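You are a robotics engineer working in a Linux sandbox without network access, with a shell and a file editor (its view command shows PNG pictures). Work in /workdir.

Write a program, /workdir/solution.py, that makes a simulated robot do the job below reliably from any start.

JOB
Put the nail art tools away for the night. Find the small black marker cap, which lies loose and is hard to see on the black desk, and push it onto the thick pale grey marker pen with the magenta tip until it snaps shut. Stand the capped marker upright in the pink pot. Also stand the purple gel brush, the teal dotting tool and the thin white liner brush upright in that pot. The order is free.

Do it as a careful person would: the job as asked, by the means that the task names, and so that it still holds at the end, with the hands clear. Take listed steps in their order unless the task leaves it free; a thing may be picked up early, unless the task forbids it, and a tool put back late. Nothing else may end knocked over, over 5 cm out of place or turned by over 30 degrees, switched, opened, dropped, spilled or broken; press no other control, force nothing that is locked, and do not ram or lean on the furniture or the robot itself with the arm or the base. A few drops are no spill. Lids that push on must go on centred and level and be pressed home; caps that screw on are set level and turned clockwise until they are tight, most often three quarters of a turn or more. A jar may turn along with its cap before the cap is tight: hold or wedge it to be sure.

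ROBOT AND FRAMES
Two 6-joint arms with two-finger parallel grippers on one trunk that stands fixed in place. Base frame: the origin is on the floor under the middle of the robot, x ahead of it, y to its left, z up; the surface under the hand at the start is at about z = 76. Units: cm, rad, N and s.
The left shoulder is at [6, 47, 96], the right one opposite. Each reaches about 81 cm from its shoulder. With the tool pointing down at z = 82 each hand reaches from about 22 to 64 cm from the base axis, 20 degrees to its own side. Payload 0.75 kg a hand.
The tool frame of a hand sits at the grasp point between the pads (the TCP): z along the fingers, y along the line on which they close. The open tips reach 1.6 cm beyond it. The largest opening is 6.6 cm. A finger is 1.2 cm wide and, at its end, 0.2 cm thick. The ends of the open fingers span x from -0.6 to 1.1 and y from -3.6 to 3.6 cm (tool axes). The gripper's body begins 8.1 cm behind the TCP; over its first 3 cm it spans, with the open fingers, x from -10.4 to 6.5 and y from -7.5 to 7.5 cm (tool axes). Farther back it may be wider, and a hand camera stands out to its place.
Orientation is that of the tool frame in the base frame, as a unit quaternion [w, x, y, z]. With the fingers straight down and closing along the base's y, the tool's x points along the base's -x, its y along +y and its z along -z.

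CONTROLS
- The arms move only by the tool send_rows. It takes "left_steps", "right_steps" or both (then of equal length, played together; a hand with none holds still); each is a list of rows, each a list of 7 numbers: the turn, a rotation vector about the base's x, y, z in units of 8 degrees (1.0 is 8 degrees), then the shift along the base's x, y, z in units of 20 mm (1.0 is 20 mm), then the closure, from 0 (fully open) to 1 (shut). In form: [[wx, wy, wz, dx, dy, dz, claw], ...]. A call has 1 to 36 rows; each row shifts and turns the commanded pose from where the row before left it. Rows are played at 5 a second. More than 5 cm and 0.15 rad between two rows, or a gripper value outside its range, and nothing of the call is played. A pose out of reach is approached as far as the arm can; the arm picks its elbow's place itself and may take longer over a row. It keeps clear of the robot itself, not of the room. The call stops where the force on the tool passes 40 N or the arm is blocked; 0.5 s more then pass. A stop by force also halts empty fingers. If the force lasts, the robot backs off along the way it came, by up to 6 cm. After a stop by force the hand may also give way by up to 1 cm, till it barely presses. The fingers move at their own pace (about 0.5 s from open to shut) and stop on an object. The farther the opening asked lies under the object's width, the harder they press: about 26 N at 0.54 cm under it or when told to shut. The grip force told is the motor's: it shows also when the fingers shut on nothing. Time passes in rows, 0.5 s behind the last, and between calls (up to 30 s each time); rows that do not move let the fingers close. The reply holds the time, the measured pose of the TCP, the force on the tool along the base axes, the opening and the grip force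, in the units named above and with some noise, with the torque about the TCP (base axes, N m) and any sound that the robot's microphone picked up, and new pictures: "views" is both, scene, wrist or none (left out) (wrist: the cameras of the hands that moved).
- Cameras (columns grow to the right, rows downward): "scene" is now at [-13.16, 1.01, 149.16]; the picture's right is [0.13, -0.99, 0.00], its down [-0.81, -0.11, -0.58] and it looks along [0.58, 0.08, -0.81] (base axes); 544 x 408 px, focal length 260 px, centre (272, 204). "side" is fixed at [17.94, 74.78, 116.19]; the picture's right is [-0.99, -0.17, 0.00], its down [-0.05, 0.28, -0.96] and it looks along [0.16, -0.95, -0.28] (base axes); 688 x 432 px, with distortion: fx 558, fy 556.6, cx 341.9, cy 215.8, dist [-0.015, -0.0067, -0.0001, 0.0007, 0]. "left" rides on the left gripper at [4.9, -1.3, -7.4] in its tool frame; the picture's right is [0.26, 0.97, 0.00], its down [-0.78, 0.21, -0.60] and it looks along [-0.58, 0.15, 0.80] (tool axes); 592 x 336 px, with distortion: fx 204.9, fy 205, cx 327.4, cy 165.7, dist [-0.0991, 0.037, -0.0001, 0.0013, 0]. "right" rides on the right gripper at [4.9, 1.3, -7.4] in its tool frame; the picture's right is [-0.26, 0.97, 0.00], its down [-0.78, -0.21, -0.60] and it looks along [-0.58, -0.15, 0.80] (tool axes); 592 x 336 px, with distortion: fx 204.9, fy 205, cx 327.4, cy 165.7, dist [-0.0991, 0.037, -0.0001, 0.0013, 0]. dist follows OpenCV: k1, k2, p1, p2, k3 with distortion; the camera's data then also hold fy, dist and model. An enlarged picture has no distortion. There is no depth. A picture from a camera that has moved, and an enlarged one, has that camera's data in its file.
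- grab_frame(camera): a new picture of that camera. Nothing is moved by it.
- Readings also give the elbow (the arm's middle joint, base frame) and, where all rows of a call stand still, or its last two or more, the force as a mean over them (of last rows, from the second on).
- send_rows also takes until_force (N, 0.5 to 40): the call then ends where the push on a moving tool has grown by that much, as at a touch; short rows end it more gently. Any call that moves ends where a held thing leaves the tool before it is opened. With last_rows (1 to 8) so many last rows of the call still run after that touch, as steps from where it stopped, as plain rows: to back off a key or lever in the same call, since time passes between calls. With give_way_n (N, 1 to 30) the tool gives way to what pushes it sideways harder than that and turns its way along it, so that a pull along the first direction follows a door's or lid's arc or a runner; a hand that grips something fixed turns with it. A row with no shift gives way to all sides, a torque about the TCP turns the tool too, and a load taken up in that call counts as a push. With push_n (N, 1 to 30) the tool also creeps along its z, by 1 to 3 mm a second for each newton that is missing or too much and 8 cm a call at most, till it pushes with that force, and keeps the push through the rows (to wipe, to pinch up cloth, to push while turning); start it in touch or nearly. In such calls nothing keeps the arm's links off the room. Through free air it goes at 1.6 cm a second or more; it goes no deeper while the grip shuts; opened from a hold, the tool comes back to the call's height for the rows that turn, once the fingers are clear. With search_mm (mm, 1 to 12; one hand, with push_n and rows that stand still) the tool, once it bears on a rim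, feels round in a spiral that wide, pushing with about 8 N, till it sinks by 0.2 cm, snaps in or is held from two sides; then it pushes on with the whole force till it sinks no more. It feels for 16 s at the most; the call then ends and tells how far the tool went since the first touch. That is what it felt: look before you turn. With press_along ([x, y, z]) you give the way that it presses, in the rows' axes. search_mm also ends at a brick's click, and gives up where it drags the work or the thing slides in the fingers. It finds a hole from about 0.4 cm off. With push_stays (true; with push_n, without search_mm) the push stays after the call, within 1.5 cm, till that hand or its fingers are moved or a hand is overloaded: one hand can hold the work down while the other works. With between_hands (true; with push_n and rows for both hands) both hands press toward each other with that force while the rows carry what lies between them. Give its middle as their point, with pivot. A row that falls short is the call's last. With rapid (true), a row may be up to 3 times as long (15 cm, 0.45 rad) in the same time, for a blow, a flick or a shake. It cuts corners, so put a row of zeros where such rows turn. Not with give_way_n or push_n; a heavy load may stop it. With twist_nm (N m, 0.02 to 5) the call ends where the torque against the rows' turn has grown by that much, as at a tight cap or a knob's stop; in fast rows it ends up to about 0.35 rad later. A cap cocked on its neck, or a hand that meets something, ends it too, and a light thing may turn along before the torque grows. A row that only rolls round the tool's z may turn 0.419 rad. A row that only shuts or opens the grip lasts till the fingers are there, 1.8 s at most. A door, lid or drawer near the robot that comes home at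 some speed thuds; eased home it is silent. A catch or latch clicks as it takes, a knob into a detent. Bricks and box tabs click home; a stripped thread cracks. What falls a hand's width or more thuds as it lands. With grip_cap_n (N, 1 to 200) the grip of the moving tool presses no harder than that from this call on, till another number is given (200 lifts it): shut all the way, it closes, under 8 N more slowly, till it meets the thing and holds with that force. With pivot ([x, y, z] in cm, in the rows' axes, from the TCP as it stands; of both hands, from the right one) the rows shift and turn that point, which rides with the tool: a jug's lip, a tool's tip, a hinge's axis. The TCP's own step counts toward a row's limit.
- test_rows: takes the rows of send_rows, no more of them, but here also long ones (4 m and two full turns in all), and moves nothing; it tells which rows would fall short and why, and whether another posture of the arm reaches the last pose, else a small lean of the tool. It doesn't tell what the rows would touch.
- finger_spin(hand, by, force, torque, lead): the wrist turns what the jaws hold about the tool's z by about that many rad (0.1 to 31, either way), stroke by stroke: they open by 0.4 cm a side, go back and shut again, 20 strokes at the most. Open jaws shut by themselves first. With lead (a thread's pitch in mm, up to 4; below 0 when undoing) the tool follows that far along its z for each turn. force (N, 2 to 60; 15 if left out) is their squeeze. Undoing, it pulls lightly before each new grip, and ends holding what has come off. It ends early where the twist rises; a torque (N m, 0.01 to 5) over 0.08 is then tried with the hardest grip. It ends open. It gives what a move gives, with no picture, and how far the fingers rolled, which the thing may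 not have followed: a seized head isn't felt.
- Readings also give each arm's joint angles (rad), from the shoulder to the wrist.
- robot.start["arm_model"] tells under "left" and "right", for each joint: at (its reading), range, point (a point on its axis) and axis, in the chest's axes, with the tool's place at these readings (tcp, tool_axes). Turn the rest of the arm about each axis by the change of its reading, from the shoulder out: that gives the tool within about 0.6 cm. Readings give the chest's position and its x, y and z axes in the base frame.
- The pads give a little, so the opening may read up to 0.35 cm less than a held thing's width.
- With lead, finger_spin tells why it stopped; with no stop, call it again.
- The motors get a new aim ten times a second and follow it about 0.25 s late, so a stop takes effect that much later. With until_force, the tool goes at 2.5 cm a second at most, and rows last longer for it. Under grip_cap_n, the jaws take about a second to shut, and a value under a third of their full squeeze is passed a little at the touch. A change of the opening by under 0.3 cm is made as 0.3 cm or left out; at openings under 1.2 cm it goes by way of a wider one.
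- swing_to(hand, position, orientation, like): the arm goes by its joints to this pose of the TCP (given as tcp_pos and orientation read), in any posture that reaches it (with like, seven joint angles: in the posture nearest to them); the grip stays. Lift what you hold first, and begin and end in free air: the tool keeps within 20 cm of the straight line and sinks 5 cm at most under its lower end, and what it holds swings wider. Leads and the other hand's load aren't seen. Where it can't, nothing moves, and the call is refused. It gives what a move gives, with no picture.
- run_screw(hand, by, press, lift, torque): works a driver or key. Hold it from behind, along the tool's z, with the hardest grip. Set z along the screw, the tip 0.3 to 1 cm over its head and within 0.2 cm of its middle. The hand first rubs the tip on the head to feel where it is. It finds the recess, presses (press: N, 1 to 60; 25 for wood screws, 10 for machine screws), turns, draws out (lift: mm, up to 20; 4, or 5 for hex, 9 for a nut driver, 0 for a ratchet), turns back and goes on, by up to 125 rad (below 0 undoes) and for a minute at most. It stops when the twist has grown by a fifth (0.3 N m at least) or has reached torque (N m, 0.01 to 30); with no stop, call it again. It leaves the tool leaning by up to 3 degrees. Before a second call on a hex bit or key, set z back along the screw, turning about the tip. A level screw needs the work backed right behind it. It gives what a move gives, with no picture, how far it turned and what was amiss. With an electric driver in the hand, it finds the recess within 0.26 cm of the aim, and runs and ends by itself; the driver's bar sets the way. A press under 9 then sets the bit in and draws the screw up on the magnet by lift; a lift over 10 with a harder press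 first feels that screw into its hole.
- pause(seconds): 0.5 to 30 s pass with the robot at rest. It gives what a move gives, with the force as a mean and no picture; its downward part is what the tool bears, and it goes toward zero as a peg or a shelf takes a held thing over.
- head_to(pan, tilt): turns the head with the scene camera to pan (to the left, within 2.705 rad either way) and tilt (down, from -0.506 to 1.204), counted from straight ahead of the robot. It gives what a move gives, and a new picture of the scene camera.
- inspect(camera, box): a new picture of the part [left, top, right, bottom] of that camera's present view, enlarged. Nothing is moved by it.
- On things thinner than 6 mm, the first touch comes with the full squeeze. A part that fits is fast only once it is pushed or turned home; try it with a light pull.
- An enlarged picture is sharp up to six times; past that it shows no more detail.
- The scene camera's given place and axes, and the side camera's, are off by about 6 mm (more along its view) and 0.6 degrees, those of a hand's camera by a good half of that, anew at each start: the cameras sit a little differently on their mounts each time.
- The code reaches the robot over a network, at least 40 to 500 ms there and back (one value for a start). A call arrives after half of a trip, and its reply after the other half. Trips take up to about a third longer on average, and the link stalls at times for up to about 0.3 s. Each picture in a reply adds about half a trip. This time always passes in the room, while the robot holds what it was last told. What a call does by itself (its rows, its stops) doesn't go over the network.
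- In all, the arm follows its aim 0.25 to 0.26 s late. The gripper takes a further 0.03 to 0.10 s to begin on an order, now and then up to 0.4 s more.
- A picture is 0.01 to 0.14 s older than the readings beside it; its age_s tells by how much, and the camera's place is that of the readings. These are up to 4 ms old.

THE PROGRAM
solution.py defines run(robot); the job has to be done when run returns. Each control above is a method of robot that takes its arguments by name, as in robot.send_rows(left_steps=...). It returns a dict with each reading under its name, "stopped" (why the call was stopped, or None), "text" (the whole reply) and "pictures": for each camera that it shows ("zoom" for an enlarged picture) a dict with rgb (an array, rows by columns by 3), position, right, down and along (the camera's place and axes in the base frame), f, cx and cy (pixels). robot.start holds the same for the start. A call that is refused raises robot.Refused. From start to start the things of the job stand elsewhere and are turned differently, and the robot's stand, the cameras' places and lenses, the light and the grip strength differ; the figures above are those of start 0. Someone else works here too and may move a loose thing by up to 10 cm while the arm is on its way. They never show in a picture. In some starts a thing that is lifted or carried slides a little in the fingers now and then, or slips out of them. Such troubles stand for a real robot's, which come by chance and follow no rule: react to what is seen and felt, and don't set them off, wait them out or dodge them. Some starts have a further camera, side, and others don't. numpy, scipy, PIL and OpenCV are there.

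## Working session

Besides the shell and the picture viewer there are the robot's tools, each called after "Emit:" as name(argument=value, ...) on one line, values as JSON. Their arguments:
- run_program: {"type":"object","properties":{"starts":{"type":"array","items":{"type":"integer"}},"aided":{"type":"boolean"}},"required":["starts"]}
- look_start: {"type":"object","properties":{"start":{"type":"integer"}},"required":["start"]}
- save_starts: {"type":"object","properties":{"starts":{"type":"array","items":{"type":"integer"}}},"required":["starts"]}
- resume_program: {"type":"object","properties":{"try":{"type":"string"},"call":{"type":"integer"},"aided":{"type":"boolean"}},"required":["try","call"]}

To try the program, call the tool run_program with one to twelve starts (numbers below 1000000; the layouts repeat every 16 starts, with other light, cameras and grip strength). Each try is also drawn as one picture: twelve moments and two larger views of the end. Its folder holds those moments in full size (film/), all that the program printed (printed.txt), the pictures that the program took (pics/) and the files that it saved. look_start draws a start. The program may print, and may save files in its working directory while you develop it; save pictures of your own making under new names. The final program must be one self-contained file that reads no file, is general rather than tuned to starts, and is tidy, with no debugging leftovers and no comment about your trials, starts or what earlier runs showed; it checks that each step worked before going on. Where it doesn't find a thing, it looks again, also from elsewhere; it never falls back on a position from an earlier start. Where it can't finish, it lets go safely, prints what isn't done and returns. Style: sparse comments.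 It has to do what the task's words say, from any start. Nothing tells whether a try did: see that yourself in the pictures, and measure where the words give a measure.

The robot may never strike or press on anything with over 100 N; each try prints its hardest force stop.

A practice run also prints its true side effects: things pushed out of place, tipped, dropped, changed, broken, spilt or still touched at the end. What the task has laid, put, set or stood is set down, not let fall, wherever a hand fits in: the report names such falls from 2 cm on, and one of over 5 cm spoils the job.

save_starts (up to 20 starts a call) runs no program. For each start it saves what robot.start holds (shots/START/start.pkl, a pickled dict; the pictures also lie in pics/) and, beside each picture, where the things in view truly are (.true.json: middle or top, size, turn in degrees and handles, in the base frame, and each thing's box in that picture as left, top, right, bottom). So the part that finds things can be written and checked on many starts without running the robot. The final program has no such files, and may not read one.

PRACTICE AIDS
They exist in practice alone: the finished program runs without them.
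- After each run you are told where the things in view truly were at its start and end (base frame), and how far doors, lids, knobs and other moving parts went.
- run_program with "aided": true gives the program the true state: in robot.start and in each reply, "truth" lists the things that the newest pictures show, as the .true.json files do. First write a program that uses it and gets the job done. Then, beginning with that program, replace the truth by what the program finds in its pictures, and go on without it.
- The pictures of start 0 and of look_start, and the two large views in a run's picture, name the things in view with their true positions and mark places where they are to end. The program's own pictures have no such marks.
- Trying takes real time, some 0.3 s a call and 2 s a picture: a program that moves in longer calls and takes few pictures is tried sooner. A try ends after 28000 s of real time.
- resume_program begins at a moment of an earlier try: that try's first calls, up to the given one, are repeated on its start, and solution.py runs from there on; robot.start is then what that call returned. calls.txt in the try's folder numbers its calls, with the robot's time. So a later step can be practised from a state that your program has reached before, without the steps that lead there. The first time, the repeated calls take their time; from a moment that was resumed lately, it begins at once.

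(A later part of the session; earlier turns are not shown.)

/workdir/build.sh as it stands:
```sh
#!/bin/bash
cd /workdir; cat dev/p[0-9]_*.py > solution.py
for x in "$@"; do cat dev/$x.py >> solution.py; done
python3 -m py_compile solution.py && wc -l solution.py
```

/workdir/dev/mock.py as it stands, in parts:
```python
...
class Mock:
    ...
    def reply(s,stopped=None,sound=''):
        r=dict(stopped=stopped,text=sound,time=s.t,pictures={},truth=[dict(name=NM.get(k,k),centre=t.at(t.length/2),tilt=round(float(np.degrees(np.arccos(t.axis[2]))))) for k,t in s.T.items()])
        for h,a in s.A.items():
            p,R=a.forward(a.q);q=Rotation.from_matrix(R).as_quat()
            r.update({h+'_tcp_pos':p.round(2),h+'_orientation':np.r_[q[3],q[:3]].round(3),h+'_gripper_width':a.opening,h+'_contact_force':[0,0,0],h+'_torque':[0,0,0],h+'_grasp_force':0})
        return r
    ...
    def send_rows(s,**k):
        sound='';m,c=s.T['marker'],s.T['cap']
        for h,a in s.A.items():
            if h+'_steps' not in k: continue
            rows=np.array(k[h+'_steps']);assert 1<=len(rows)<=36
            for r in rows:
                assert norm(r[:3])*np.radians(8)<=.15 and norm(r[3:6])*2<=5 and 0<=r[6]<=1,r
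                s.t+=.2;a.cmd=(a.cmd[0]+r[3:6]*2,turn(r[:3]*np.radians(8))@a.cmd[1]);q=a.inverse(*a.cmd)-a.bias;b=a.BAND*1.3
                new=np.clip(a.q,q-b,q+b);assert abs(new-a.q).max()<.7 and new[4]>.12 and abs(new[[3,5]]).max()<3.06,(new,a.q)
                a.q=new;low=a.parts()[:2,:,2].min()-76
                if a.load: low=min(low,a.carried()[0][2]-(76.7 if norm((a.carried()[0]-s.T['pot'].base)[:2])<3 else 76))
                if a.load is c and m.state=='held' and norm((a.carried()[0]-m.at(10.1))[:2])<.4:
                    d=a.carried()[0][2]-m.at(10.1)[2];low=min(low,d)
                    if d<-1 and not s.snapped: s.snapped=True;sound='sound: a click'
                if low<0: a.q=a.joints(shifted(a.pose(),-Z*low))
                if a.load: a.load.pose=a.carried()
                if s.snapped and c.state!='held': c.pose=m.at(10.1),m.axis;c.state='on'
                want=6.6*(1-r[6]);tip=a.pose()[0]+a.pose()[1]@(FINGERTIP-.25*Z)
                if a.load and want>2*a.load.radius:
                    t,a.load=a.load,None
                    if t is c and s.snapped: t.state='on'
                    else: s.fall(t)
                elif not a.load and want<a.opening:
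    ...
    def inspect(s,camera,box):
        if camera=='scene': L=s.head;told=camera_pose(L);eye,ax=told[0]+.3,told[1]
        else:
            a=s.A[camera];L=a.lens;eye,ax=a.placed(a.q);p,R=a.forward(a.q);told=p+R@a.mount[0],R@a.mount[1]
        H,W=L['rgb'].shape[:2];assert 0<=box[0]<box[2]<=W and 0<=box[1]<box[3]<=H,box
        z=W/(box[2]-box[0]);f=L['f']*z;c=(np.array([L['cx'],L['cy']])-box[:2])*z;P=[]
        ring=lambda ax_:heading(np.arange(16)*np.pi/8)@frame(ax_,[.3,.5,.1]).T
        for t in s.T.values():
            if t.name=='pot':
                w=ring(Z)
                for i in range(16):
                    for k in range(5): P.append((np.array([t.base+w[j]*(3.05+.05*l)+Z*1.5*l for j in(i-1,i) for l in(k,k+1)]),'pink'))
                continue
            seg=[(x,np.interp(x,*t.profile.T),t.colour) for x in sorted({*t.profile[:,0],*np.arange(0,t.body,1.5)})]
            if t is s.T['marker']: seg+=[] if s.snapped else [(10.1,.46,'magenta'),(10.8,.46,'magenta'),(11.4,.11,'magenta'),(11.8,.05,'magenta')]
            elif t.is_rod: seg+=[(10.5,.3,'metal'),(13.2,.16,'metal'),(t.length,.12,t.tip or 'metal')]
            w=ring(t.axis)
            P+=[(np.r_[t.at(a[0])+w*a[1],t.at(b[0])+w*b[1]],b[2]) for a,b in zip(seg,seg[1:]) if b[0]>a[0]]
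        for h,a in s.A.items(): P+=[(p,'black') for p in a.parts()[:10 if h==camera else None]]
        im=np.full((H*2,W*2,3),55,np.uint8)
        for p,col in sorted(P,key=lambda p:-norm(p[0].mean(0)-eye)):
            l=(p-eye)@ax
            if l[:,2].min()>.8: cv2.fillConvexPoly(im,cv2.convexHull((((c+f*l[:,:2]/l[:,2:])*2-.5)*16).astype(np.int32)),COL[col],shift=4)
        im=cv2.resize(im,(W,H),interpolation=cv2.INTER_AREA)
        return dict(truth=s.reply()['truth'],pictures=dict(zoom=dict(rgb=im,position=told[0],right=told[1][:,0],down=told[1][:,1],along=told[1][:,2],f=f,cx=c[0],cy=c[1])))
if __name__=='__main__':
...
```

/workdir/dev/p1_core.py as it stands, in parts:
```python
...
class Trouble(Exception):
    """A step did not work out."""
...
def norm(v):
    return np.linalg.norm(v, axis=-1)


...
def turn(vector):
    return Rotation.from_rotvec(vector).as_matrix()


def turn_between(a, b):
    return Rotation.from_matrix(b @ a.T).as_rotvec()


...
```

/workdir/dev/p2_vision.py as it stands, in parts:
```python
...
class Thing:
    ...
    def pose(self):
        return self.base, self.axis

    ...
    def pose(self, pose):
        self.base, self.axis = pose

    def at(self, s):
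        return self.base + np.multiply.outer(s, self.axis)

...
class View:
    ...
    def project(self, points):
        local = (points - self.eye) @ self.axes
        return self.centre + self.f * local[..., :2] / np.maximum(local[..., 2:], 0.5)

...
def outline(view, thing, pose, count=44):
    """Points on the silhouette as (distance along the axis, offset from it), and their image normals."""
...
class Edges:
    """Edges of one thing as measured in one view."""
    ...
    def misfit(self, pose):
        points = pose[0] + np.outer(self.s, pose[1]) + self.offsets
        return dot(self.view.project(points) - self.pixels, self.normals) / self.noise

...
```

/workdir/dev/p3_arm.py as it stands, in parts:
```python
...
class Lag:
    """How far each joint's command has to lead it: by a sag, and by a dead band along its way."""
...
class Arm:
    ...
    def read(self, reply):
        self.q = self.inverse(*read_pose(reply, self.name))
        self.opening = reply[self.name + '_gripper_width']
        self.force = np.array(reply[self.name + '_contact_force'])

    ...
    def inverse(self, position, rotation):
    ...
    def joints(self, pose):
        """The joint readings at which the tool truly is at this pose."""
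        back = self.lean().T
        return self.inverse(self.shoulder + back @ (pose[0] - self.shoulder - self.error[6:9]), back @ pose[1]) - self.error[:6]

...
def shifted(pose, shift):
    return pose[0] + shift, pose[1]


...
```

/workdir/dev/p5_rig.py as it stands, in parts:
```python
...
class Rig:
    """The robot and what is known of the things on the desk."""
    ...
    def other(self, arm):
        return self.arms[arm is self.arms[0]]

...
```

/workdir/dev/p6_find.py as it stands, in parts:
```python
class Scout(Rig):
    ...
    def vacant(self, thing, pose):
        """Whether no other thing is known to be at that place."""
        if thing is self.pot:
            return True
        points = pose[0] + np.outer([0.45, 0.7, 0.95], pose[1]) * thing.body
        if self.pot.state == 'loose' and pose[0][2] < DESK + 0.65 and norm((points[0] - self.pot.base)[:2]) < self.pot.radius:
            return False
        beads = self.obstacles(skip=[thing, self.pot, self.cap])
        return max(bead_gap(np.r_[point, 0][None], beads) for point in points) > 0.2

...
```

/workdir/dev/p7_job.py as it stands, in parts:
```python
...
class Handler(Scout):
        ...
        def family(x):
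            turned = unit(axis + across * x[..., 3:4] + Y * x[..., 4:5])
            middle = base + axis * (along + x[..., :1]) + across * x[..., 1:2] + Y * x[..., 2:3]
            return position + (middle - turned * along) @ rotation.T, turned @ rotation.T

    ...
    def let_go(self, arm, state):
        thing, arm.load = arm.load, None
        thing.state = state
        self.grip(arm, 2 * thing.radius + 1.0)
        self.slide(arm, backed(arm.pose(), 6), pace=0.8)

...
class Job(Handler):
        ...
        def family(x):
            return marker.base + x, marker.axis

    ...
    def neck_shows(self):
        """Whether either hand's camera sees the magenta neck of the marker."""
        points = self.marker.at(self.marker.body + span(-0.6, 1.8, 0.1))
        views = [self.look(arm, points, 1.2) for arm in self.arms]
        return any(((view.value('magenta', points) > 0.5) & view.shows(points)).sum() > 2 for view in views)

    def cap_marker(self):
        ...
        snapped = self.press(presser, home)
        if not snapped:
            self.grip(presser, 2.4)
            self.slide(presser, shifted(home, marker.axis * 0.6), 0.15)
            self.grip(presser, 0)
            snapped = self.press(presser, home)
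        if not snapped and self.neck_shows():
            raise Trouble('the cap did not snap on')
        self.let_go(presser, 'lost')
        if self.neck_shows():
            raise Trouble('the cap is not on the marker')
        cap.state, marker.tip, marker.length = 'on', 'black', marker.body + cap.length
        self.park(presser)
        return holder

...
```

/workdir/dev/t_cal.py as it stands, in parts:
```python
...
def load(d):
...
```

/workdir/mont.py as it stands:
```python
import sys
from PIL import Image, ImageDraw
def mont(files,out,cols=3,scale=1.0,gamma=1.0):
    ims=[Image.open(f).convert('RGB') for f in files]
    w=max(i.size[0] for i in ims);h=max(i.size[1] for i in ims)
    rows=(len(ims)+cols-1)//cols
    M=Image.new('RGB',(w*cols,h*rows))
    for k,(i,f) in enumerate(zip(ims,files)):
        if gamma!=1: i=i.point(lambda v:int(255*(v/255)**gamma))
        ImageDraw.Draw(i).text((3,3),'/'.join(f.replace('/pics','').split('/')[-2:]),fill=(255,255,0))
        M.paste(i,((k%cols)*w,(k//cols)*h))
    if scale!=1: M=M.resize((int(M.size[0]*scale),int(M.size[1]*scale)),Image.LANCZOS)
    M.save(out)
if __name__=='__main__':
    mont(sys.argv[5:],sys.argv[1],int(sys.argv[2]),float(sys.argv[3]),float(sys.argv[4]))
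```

```bash
cd /workdir && cat > dev/ed.py <<'E'
def sub(path, old, new):
    path='/workdir/dev/'+path; s=open(path).read(); assert s.count(old)==1,(path,old,s.count(old)); open(path,'w').write(s.replace(old,new))
def between(path, a, b, new):
    path='/workdir/dev/'+path; s=open(path).read(); i=s.index(a); j=s.index(b,i); open(path,'w').write(s[:i]+new+s[j:])
E
python3 - <<'E'
import sys; sys.path.insert(0,'dev')
from ed import *
sub('p6_find.py',"for point in points) > 0.2","for point in points) > 0.5 * thing.radius")
sub('p7_job.py','''        self.let_go(presser, 'lost')
        if self.neck_shows():
            raise Trouble('the cap is not on the marker')
        cap.state, marker.tip, marker.length = 'on', 'black', marker.body + cap.length
''','''        bare = marker.tip, marker.length
        marker.tip, marker.length = 'black', marker.body + cap.length
        self.let_go(presser, 'on')
        if self.neck_shows():
            cap.state, (marker.tip, marker.length) = 'lost', bare
            raise Trouble('the cap is not on the marker')
''')
m='mock.py'
sub(m,"rows=np.array(k[h+'_steps']);","rows=np.array(k[h+'_steps']);nz=s.rng.normal(size=3)*.11,turn(s.rng.normal(size=3)*.003);a.force=np.zeros(3);")
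sub(m,"q=a.inverse(*a.cmd)-a.bias;b=a.BAND*1.3","q=a.inverse(a.cmd[0]+nz[0],nz[1]@a.cmd[1])-a.bias-.02*np.sin(2*a.q);b=Lag.BAND*1.15")
sub(m,"if d<-1 and not s.snapped: s.snapped=True;sound='sound: a click'","if d<-1.8 and not s.snapped: s.snapped=True;sound='heard: snap'")
sub(m,"if low<0: a.q=a.joints(shifted(a.pose(),-Z*low))","if low<0: a.q=a.joints(shifted(a.pose(),-Z*low));a.force=-Z*low*10")
sub(m,"h+'_contact_force':[0,0,0]","h+'_contact_force':a.force")
sub(m,"return dict(truth=s.reply()['truth'],","return dict(text='',stopped=None,truth=s.reply()['truth'],")
E
cat > dev/debug.py <<'E'


# ================= development only
import pickle, time, traceback, os
np.set_printoptions(precision=2, suppress=True, linewidth=200)
NAMES = {'marker': 'marker pen', 'cap': 'marker cap', 'pot': 'brush pot'}
LOG, TRUTH, OUT, REC = [], {}, open('dev.txt', 'w'), open('calls.pkl', 'wb')
def say(*a):
    print(*a, file=OUT, flush=True)
def slim(r):
    r = dict(r)
    r['pictures'] = {k: dict(p, rgb=cv2.imencode('.png', p['rgb'])[1]) for k, p in r.get('pictures', {}).items()}
    return r
class Spy:
    def __init__(s, robot):
        s.r, s.start, s.n, s.t, s.Refused = robot, robot.start, 0, 0, robot.Refused
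        for t in robot.start.get('truth', []): TRUTH[t['name']] = t
        pickle.dump(('start', {}, slim(robot.start)), REC)
    def __getattr__(s, name):
        def f(**k):
            r = getattr(s.r, name)(**k); s.n += 1; s.t = r.get('time', s.t)
            pickle.dump((name, k, slim(r)), REC); REC.flush()
            for t in r.get('truth', []): TRUTH[t['name']] = t
            if r.get('stopped'): say('  STOP', s.n, r['stopped'])
            for l in r.get('text', '').split('\n'):
                if 'sound' in l.lower() or 'hear' in l.lower(): say('  SOUND', s.n, l)
            if s.n > 1500: raise SystemExit('too many calls')
            return r
        return f
def wrap(cls, name, after):
    f = getattr(cls, name)
    def g(self, *a, **k):
        n0 = self.robot.n; t0 = time.process_time()
        try: r = f(self, *a, **k)
        except Trouble as e:
            say(f'[{n0}-{self.robot.n}] {name} TROUBLE {e}'); raise
        text = after(self, r, *a, **k)
        if text is not None: say(f'[{n0}-{self.robot.n}] t{self.robot.t:.0f} c{time.process_time() - t0:.0f} {name}', text)
        return r
    setattr(cls, name, g)
def off(th):
    t = TRUTH.get(NAMES.get(th.name, th.name))
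    return f"{th.name} {th.at(th.length / 2)} ax {th.axis}" + (f" d {th.at(th.length / 2) - t['centre']} tilt {t.get('tilt')}" if t else '')
def miss(arm, pose):
    p, R = arm.pose(); return f'{arm.name[0]} dp {p - pose[0]} dr {norm(turn_between(R, pose[1])):.3f} F {arm.force.round().astype(int)}'
wrap(Rig, 'settle', lambda s, r, arm, pose, tol: f'tol {tol} ' + miss(arm, pose))
wrap(Rig, 'grip', lambda s, r, arm, o: f'{arm.name} {o} -> {arm.opening}' if o == 0 else None)
wrap(Scout, 'locate', lambda s, r, th, *a, **k: f'{r} {SCORE[0]} ' + (off(th) if r else th.name))
wrap(Scout, 'locate_in_pot', lambda s, r, th, views: [[draw(v, th, th.pose) for v in views if r], f'{r} {SCORE[0]} ' + (off(th) + f' butt {(th.base - s.pot.base)[:2]} lean {np.degrees(np.arccos(th.axis[2])):.0f}' if r else th.name)][1])
wrap(Scout, 'calibrate', lambda s, r: '\n'.join([''] + [f'{a.name} {np.degrees(a.error[:6])} {a.error[6:9]} {a.error[11:14]}' for a in s.arms] + [off(t) for t in s.rods if t.base is not None]))
wrap(Scout, 'find_cap', lambda s, r: off(s.cap))
wrap(Job, 'take', lambda s, r, arm, th, g: f'{arm.name} {off(th)} grasp {np.array(g.args[1:])} hold {arm.hold[0]} {arm.hold[1]}')
wrap(Job, 'check_hold', lambda s, r, arm: f'{r:.2f} {off(arm.load)} hold {arm.hold[0]} {arm.hold[1]}')
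wrap(Job, 'plan_capping', lambda s, r: f'{len(r)} ' + (f'cost {r[0][0]:.1f} {r[0][1].name} foot {r[0][3]} point {r[0][4]} pick {np.array(r[0][5].args[1:])}' if r else ''))
wrap(Job, 'sight_seat', lambda s, r, arm: f'{r[0] - s.marker.at(s.marker.body)} {off(s.cap)}')
wrap(Job, 'press', lambda s, r, arm, home: f'{r} {miss(arm, home)} w {arm.opening}')
wrap(Job, 'neck_shows', lambda s, r: f'{r}')
wrap(Job, 'put_down', lambda s, r, arm: arm.name)
wrap(Job, 'let_go', lambda s, r, arm, st: f'{arm.name} {st}')
wrap(Job, 'slots', lambda s, r, arm, rod, hold: f'{arm.name} {len(r)} ' + (f'cost {r[0][0]:.1f} point {r[0][1][1][:, 2]} axis {r[0][1][1] @ hold[1]}' if r else ''))
_command = Rig.command
def command(s, arm, aims, pace=3.0, rest=1):
    try: return _command(s, arm, aims, pace, rest)
    finally:
        if pace == .2: say('   push', s.robot.n, arm.pose()[0], arm.force, arm.opening, 'holder', s.other(arm).pose()[0])
Rig.command = command
SCORE = [None]
def scored(f):
    def g(thing, *a, **k):
        r = f(thing, *a, **k); SCORE[0] = np.array([x[0] for x in r[:2]])
        if thing.name == 'cap' and len(a) > 3: say('   cap spots', *[f'{x[0]:.2f}@{x[1][0][:2].round(1)}{"L" * int(x[1][1][2] < .7)}' for x in r[:8]])
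        return r
    return g
spot, spot_in_pot = scored(spot), scored(spot_in_pot)
_fit = fit
def fit(thing, views, family, start, spread, *a):
    x, share = _fit(thing, views, family, start, spread, *a)
    if len(x) != 5 or len(views) > 1:
        if share < .6 or len(x) == 5: say(f'    fit {thing.name} share {share:.2f} dx {x - start}')
        for v in views[:2]: draw(v, thing, family(x))
    return x, share
def draw(v, thing, pose):
    im = (255 * (np.clip(v.rgb, 0, 255) / 255) ** .6).astype(np.uint8)[..., ::-1].copy(); e = Edges(v, thing, pose, .1)
    s, o, _ = outline(v, thing, pose)
    for p in v.project(pose[0] + np.outer(s, pose[1]) + o): cv2.circle(im, tuple(np.clip(p, -9, 999).astype(int).tolist()), 1, (0, 0, 255))
    for p, m in zip(e.pixels, e.misfit(pose)): cv2.circle(im, tuple(p.astype(int).tolist()), 1, (0, 255, 0) if abs(m) < 2.5 else (255, 128, 0))
    LOG.append(0); cv2.imwrite(f'fit_{SPY.n:03d}_{len(LOG):03d}_{thing.name[:3]}_{v.camera.name}.jpg', im)
_run = run
def run(robot):
    global SPY
    SPY = Spy(robot)
    try: _run(SPY)
    except Exception: say(traceback.format_exc()); print('EXCEPTION')
    say('calls', SPY.n, 'time', SPY.t, 'cpu', time.process_time())
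E
./build.sh debug && time timeout 500 python3 dev/mock.py 0 0 && cut -c1-200 /tmp/mock0/dev.txt | grep -v settle | head -90
```

```text
1579 solution.py
Setback: the pot is not where it was.
Setback: the pot is not where it was.
Setback: the pot is not where it was.
Setback: the pot is not where it was.
Setback: the pot is not where it was.
Setback: the pot is not where it was.
Setback: the pot is not where it was.
Setback: the pot is not where it was.
Setback: the pot is not where it was.
Setback: the pot is not where it was.
Setback: the pot is not where it was.
Setback: the pot is not where it was.
Setback: the pot is not where it was.
Setback: the pot is not where it was.
Setback: the pot is not where it was.
Setback: the pot is not where it was.
Setback: the pot is not where it was.
Setback: the pot is not where it was.
Setback: the pot is not where it was.
Setback: the pot is not where it was.
Setback: the pot is not where it was.
Setback: the pot is not where it was.
Setback: the pot is not where it was.
Setback: the pot is not where it was.
Not done: stand the marker in the pot, stand the gel brush in the pot, stand the dotting tool in the pot, stand the liner brush in the pot.
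0 FAIL 1250 []
[4-4] t5 c0 locate True [0.96 0.96] pot [52.    1.9  79.75] ax [0. 0. 1.] d [-0.6 -0.3  0. ] tilt 0
[4-4] t5 c0 locate True [0.94 0.62] marker [38.63  4.68 76.58] ax [-1. -0.  0.] d [-0.47 -0.32 -0.02] tilt 90
[4-4] t5 c0 locate True [0.94 0.94] gel brush [30.41 12.66 76.4 ] ax [-1.  0.  0.] d [-0.49 -0.34  0.  ] tilt 90
[4-4] t5 c0 locate True [0.93 0.79] dotting tool [30.21 -9.3  76.4 ] ax [-1.   -0.01  0.  ] d [-0.49 -0.3   0.  ] tilt 90
[4-4] t5 c0 locate True [0.93 0.93] liner brush [45.22 16.63 76.4 ] ax [-1. -0.  0.] d [-0.48 -0.37  0.  ] tilt 90
[0-35] t81 c14 calibrate 
left [ 0.29 -0.15  0.83  0.16 -0.71  0.83] [ 0.04  0.35 -0.24] [-0.07 -0.36  0.26]
right [ 0.65  1.34  0.09 -1.02 -1.25 -0.24] [-0.32 -0.44 -0.08] [-0.03  0.02  0.14]
marker [38.6   4.99 76.58] ax [-1. -0.  0.] d [-0.5  -0.01 -0.02] tilt 90
gel brush [30.45 12.87 76.4 ] ax [-1. -0.  0.] d [-0.45 -0.13  0.  ] tilt 90
dotting tool [30.28 -8.9  76.4 ] ax [-1. -0.  0.] d [-0.42  0.1   0.  ] tilt 90
liner brush [45.05 16.87 76.4 ] ax [-1. -0.  0.] d [-0.65 -0.13  0.  ] tilt 90
[36-36] t81 c0 locate True [0.96 0.96] pot [51.85  2.25 79.75] ax [0. 0. 1.] d [-0.75  0.05  0.  ] tilt 0
   cap spots 0.72@[44.6 -7.9] 0.47@[43.7 -7.7]L 0.47@[43.7 -7.7]L 0.40@[45.4 -8.4]L 0.35@[44.4 -6.9]L 0.30@[48.2 18. ]L 0.28@[50.7 18. ]L 0.27@[44.8 17.9]L
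[44-44] t92 c0 locate True [0.75 0.31] cap [44.54 -7.97 77.1 ] ax [0. 0. 1.] d [-0.46  0.03  0.  ] tilt 0
[36-44] t92 c5 find_cap cap [44.54 -7.97 77.1 ] ax [0. 0. 1.] d [-0.46  0.03  0.  ] tilt 0
[44-44] t92 c1 slots left 163 cost 2.2 point [ 0.81  0.   -0.58] axis [0.18 0.   0.98]
[44-44] t92 c0 slots right 129 cost 2.3 point [ 0.76  0.28 -0.58] axis [0.17 0.06 0.98]
[44-44] t92 c7 plan_capping 55 cost 3.7 left foot [34.  0. 76.] point [-0. -1.  0.] pick [0.  0.4]
[49-49] t104 c0 locate True [0.94 0.79] marker [38.53  4.92 76.58] ax [-1. -0.  0.] d [-0.57 -0.08 -0.02] tilt 90
[54-55] t112 c0 grip left 0 -> 0.96
[45-56] t114 c0 take left marker [38.6   4.29 80.37] ax [-1.    0.01 -0.  ] d [-0.52 -0.06 -0.03] tilt 90 grasp [8.2  0.44 0.  ] hold [-6.69  0.    4.93] [ 0.9   0.   -0.43]
    fit marker share 0.88 dx [ 0.09  0.11 -0.02 -0.   -0.01]
    fit marker share 0.88 dx [ 0.61  0.17 -0.06  0.   -0.01]
[59-61] t121 c0 check_hold 0.16 marker [34.5   0.19 85.08] ax [-0.   -0.01  1.  ] d [-0.51  0.01  0.11] tilt 1 hold [-6.67  0.04  4.78] [ 0.9  -0.01 -0.43]
    fit marker share 0.88 dx [-0.01  0.   -0.01 -0.    0.  ]
    fit marker share 0.88 dx [ 0.19  0.01  0.   -0.    0.01]
[63-65] t124 c0 check_hold 0.05 marker [34.   0.1 82. ] ax [-0.01 -0.01  1.  ] d [-0.49  0.02  0.1 ] tilt 1 hold [-6.69 -0.01  4.78] [ 0.9  -0.   -0.43]
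[69-69] t129 c0 locate True [0.74 0.74] cap [44.57 -7.97 77.1 ] ax [0. 0. 1.] d [-0.43  0.03  0.  ] tilt 0
[75-76] t138 c0 grip right 0 -> 1.02
[65-77] t139 c0 take right cap [44.44 -8.13 80.85] ax [0.   0.01 1.  ] d [-0.46  0.03  0.01] tilt 1 grasp [0.  0.4] hold [0.61 0.   1.85] [-0.39 -0.   -0.92]
[79-80] t145 c0 sight_seat [-0.07 -0.05 -0.03] cap [33.94 -0.   89.9 ] ax [-0.01 -0.01  1.  ] d [-0.52  0.03 -0.02] tilt 1
   push 83 [33.91 -0.2  88.86] [0. 0. 0.] 1.02 holder [33.96  1.52 84.2 ]
   push 84 [33.86 -0.27 88.53] [0. 0. 0.] 1.02 holder [33.96  1.52 84.2 ]
   push 85 [33.93  0.04 88.02] [0.   0.   0.99] 1.02 holder [33.96  1.52 84.2 ]
   push 86 [33.84 -0.34 88.02] [0.   0.   2.49] 1.02 holder [33.96  1.52 84.2 ]
   push 87 [33.94 -0.14 88.01] [0.   0.   4.62] 1.02 holder [33.96  1.52 84.2 ]
   push 88 [34.03 -0.05 88.02] [0.   0.   8.03] 1.02 holder [33.96  1.52 84.2 ]
   push 89 [33.93 -0.26 88.02] [ 0.    0.   12.42] 1.02 holder [33.96  1.52 84.2 ]
   push 90 [33.92 -0.2  88.02] [ 0.    0.   13.62] 1.02 holder [33.96  1.52 84.2 ]
   push 91 [33.93 -0.12 88.02] [ 0.    0.   15.64] 1.02 holder [33.96  1.52 84.2 ]
  SOUND 92 heard: snap
   push 92 [33.88 -0.12 88.01] [ 0.    0.   22.17] 1.02 holder [33.96  1.52 84.2 ]
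[81-93] t160 c0 press True r dp [ 0.06  0.18 -0.05] dr 0.023 F [0 0 0] w 1.02
[93-95] t164 c0 let_go right on
[95-97] t164 c0 neck_shows False
[99-99] t169 c1 slots left 161 cost 2.2 point [ 0.81  0.   -0.59] axis [0.18 0.   0.98]
[104-104] t181 c0 locate False [0.04 0.04] pot
    fit marker share 0.75 dx [-0.05 -0.07 -0.01  0.01  0.01]
    fit marker share 0.33 dx [ 0.06 -0.02  0.04 -0.12 -0.02]
[105-107] t183 c0 check_hold 0.15 marker [53.8   2.07 91.23] ax [ 0.18 -0.    0.98] d [-0.47 -0.06  0.29] tilt 11 hold [-6.67 -0.06  4.92] [ 0.9   0.   -0.44]
[114-116] t201 c0 let_go left loose
[105-116] t201 c1 put_down left
[119-119] t206 c0 locate True [0.96 0.96] pot [51.85  2.25 79.75] ax [0. 0. 1.] d [-0.75  0.05  0.  ] tilt 0
[119-119] t206 c0 locate True [0.93 0.79] marker [34.59  0.18 76.58] ax [-1. -0.  0.] d [-0.72  0.05  0.  ] tilt 90
[119-119] t206 c1 slots left 163 cost 2.2 point [ 0.81  0.   -0.58] axis [0.18 0.   0.98]
[119-119] t206 c0 slots right 129 cost 2.4 point [ 0.76  0.28 -0.58] axis [0.17 0.06 0.98]
[123-123] t212 c0 locate True [0.93 0.93] marker [34.57  0.08 76.58] ax [-1.  0.  0.] d [-0.74 -0.06  0.  ] tilt 90
[127-128] t219 c0 grip left 0 -> 0.96
[119-129] t221 c0 take left marker [34.36  0.35 80.17] ax [-1.    0.01  0.01] d [-0.78 -0.04 -0.  ] tilt 90 grasp [8.2  0.44 0.05] hold [-7.16 -0.    4.73] [ 0.91 -0.   -0.42]
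[129-129] t221 c1 slots left 162 cost 2.1 point [ 0.82  0.   -0.58] axis [0.18 0.   0.98]
[133-133] t229 c0 locate False [0.04 0.  ] pot
    fit marker share 0.70 dx [-0.02 -0.05 -0.02  0.    0.  ]
    fit marker share 0.77 dx [ 0.17  0.07 -0.01 -0.2  -0.04]
[133-135] t229 c0 check_hold 1.61 marker [54.43  2.12 91.53] ax [0.03 0.06 1.  ] d [ 0.09 -0.26  0.45] tilt 11 hold [-6.19  0.49  5.92] [ 0.83 -0.06 -0.56]
[137-139] t242 c0 let_go left loose
[133-139] t242 c1 put_down left
[142-142] t247 c0 locate True [0.96 0.96] pot [51.85  2.25 79.75] ax [0. 0. 1.] d [-0.75  0.05  0.  ] tilt 0
[142-142] t247 c0 locate True [0.93 0.79] marker [37.85  0.05 76.58] ax [-1.    0.06  0.  ] d [-0.76  0.06  0.  ] tilt 90
[142-142] t247 c1 slots left 163 cost 2.2 point [ 0.81  0.   -0.58] axis [0.18 0.   0.98]
[142-142] t247 c0 slots right 129 cost 2.4 point [ 0.76  0.28 -0.58] axis [0.17 0.06 0.98]
[146-146] t253 c0 locate True [0.93 0.79] marker [37.86 -0.07 76.58] ax [-1.    0.06  0.  ] d [-0.74 -0.06  0.  ] tilt 90
[152-153] t262 c0 grip left 0 -> 0.96
[142-154] t264 c0 take left marker [37.88 -0.24 80.35] ax [-1.    0.07  0.01] d [-0.79 -0.04 -0.  ] tilt 90 grasp [8.2  0.44 0.05] hold [-6.95  0.    4.79] [ 0.9   0.   -0.43]
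[154-154] t264 c1 slots left 162 cost 2.2 point [ 0.81  0.   -0.59] axis [0.18 0.   0.98]
[157-157] t271 c0 locate False [0.04 0.04] pot
    fit marker share 0.73 dx [-0.01 -0.04 -0.02  0.01 -0.  ]
    fit marker share 0.67 dx [ 0.26 -0.02 -0.02 -0.11 -0.02]
[157-159] t271 c0 check_hold 0.11 marker [53.96  2.16 91.77] ax [0.17 0.02 0.99] d [-0.41 -0.08  0.24] tilt 10 hold [-6.91  0.01  4.89] [ 0.9  -0.   -0.44]
[161-163] t284 c0 let_go left loose
[157-163] t284 c1 put_down left
[166-166] t289 c0 locate True [0.96 0.96] pot [51.85  2.25 79.75] ax [0. 0. 1.] d [-0.75  0.05  0.  ] tilt 0
[166-166] t289 c1 slots left 40 cost 4.9 point [ 0.92 -0.33 -0.21] axis [ 0.2  -0.07  0.98]
[166-166] t289 c1 slots right 34 cost 5.4 point [ 0.85  0.48 -0.21] axis [0.16 0.13 0.98]
[170-170] t295 c0 locate True [0.94 0.69] gel brush [30.41 12.94 76.4 ] ax [-1. -0.  0.] d [-0.49 -0.06  0.  ] tilt 90
[175-176] t302 c0 grip left 0 -> 0.6000000000000001
[166-177] t304 c0 take left gel brush [30.25 12.74 80.31] ax [-1.   -0.01 -0.  ] d [-0.54 -0.04  0.  ] tilt 90 grasp [9. 0. 0.] hold [-8.75  0.    1.18] [1. 0. 0.]
[177-177] t304 c1 slots left 40 cost 4.6 point [ 0.92 -0.33 -0.21] axis [ 0.2  -0.07  0.98]
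[181-181] t311 c0 locate False [0.39 0.15] pot
    fit gel brush share 0.67 dx [ 0.03  0.03 -0.02  0.01 -0.  ]
real	1m54.107s
user	1m53.151s
sys	0m1.705s
```

```bash
cd /workdir && ls /tmp/mock0 | sed -n 1,40p | tr '\n' ' '; python3 mont.py v/m.png 2 1 0.7 start0/pics/000_scene.png start0/pics/000_side.png /tmp/mock0/fit_107_*_left.jpg
```

```text
calls.pkl dev.txt fit_004_001_pot_scene.jpg fit_004_002_mar_scene.jpg fit_004_003_gel_scene.jpg fit_004_004_dot_scene.jpg fit_004_005_lin_scene.jpg fit_036_006_pot_scene.jpg fit_044_007_cap_right.jpg fit_044_008_cap_right.jpg fit_049_009_mar_left.jpg fit_053_010_mar_left.jpg fit_061_011_mar_left.jpg fit_061_012_mar_scene.jpg fit_061_013_mar_left.jpg fit_061_014_mar_scene.jpg fit_065_015_mar_left.jpg fit_065_016_mar_scene.jpg fit_065_017_mar_left.jpg fit_065_018_mar_scene.jpg fit_069_019_cap_right.jpg fit_072_020_cap_right.jpg fit_080_021_mar_right.jpg fit_107_022_mar_left.jpg fit_107_023_mar_scene.jpg fit_107_024_mar_left.jpg fit_107_025_mar_scene.jpg fit_119_026_pot_scene.jpg fit_119_027_mar_scene.jpg fit_123_028_mar_left.jpg fit_126_029_mar_left.jpg fit_135_030_mar_left.jpg fit_135_031_mar_scene.jpg fit_135_032_mar_left.jpg fit_135_033_mar_scene.jpg fit_142_034_pot_scene.jpg fit_142_035_mar_scene.jpg fit_146_036_mar_left.jpg fit_150_037_mar_left.jpg fit_159_038_mar_left.jpg 
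```

View /workdir/v/m.png

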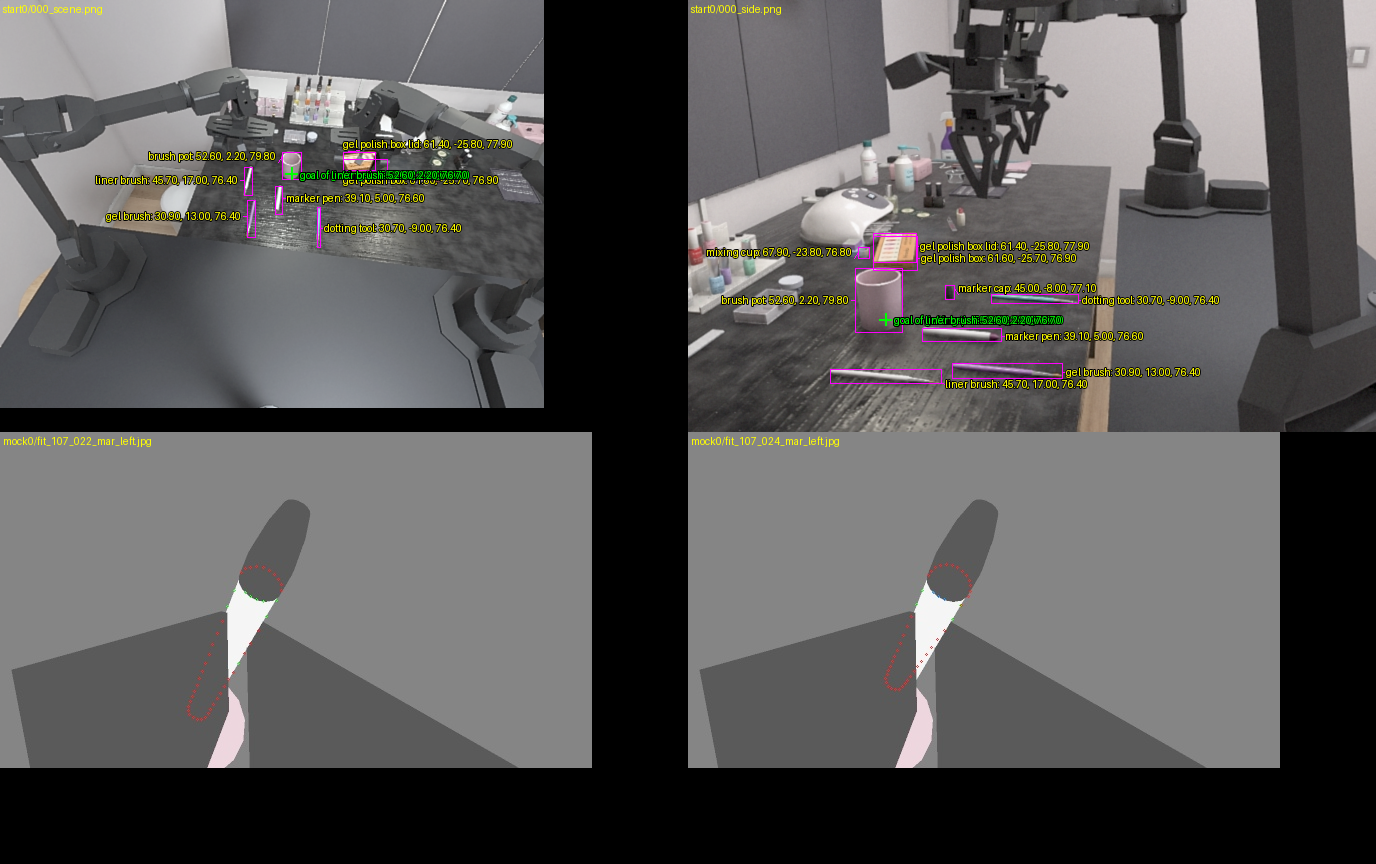

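```bash
cd /workdir && python3 - <<'E'
import json,cv2,numpy as np,glob,pickle
from scipy.optimize import least_squares
for n in range(0,16):
    st=pickle.load(open(f'shots/{n}/start.pkl','rb'));P=st['pictures']
    if 'side' not in P: continue
    rows=[]
    for name in('scene','side'):
        p=P[name];g=cv2.GaussianBlur(p['rgb'].astype(np.float32).mean(2),(0,0),.8);E=np.array(p['position']);A=np.stack([p['right'],p['down'],p['along']],1)
        def proj(Q):
            l=(Q-E)@A;r=l[:,:2]/l[:,2:];s=(r**2).sum(1,keepdims=True);d=p.get('dist',[0,0]);return np.array([p['cx'],p['cy']])+p['f']*r*(1+d[0]*s+d[1]*s*s)
        ys=np.linspace(-25,25,60) if name=='scene' else np.linspace(-40,20,60)
        xs=np.arange(15,21,.05);v=[]
        for x in xs:
            px=proj(np.c_[ys*0+x,ys,ys*0+84]);v.append(cv2.remap(g,(px[:,:1]-.5).astype('f'),(px[:,1:]-.5).astype('f'),1)[:,0])
        v=np.array(v);d=np.median(abs(v[6:]-v[:-6]),1);rows.append((name,round(xs[3+d.argmax()],2),np.round(E,0)))
    print(n,rows)
E
```

```text
0 [('scene', np.float64(18.45), array([-13.,   1., 149.])), ('side', np.float64(18.55), array([ 18.,  75., 116.]))]
1 [('scene', np.float64(18.0), array([-13.,   0., 149.])), ('side', np.float64(18.2), array([ 77.,  52., 127.]))]
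2 [('scene', np.float64(16.35), array([-13.,   2., 149.])), ('side', np.float64(17.7), array([ 70., -62., 111.]))]
3 [('scene', np.float64(18.3), array([-12.,   0., 150.])), ('side', np.float64(17.45), array([ 84.,  43., 124.]))]
4 [('scene', np.float64(17.9), array([-13.,  -2., 149.])), ('side', np.float64(17.8), array([ 78.,  58., 111.]))]
5 [('scene', np.float64(17.3), array([-13.,  -0., 149.])), ('side', np.float64(19.85), array([ 28.,  78., 115.]))]
6 [('scene', np.float64(16.45), array([-13.,  -2., 149.])), ('side', np.float64(17.15), array([ 16., -78., 114.]))]
7 [('scene', np.float64(16.65), array([-13.,  -0., 149.])), ('side', np.float64(18.3), array([ 61., -61., 123.]))]
8 [('scene', np.float64(17.7), array([-12.,  -1., 150.])), ('side', np.float64(18.5), array([ 73.,  69., 113.]))]
9 [('scene', np.float64(20.05), array([-14.,   2., 148.])), ('side', np.float64(18.85), array([ 64.,  66., 126.]))]
10 [('scene', np.float64(18.05), array([-12.,  -2., 150.])), ('side', np.float64(18.4), array([ 68.,  58., 114.]))]
11 [('scene', np.float64(17.1), array([-15.,   1., 148.])), ('side', np.float64(18.1), array([ 41.,  67., 109.]))]
12 [('scene', np.float64(17.35), array([-14.,  -1., 149.])), ('side', np.float64(18.5), array([ 84.,  48., 111.]))]
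13 [('scene', np.float64(17.5), array([-14.,   3., 149.])), ('side', np.float64(16.85), array([  8.,  75., 125.]))]
14 [('scene', np.float64(18.0), array([-13.,   1., 150.])), ('side', np.float64(19.85), array([ 83.,  45., 118.]))]
15 [('scene', np.float64(20.0), array([-13.,  -2., 150.])), ('side', np.float64(17.85), array([ 64.,  70., 121.]))]
```

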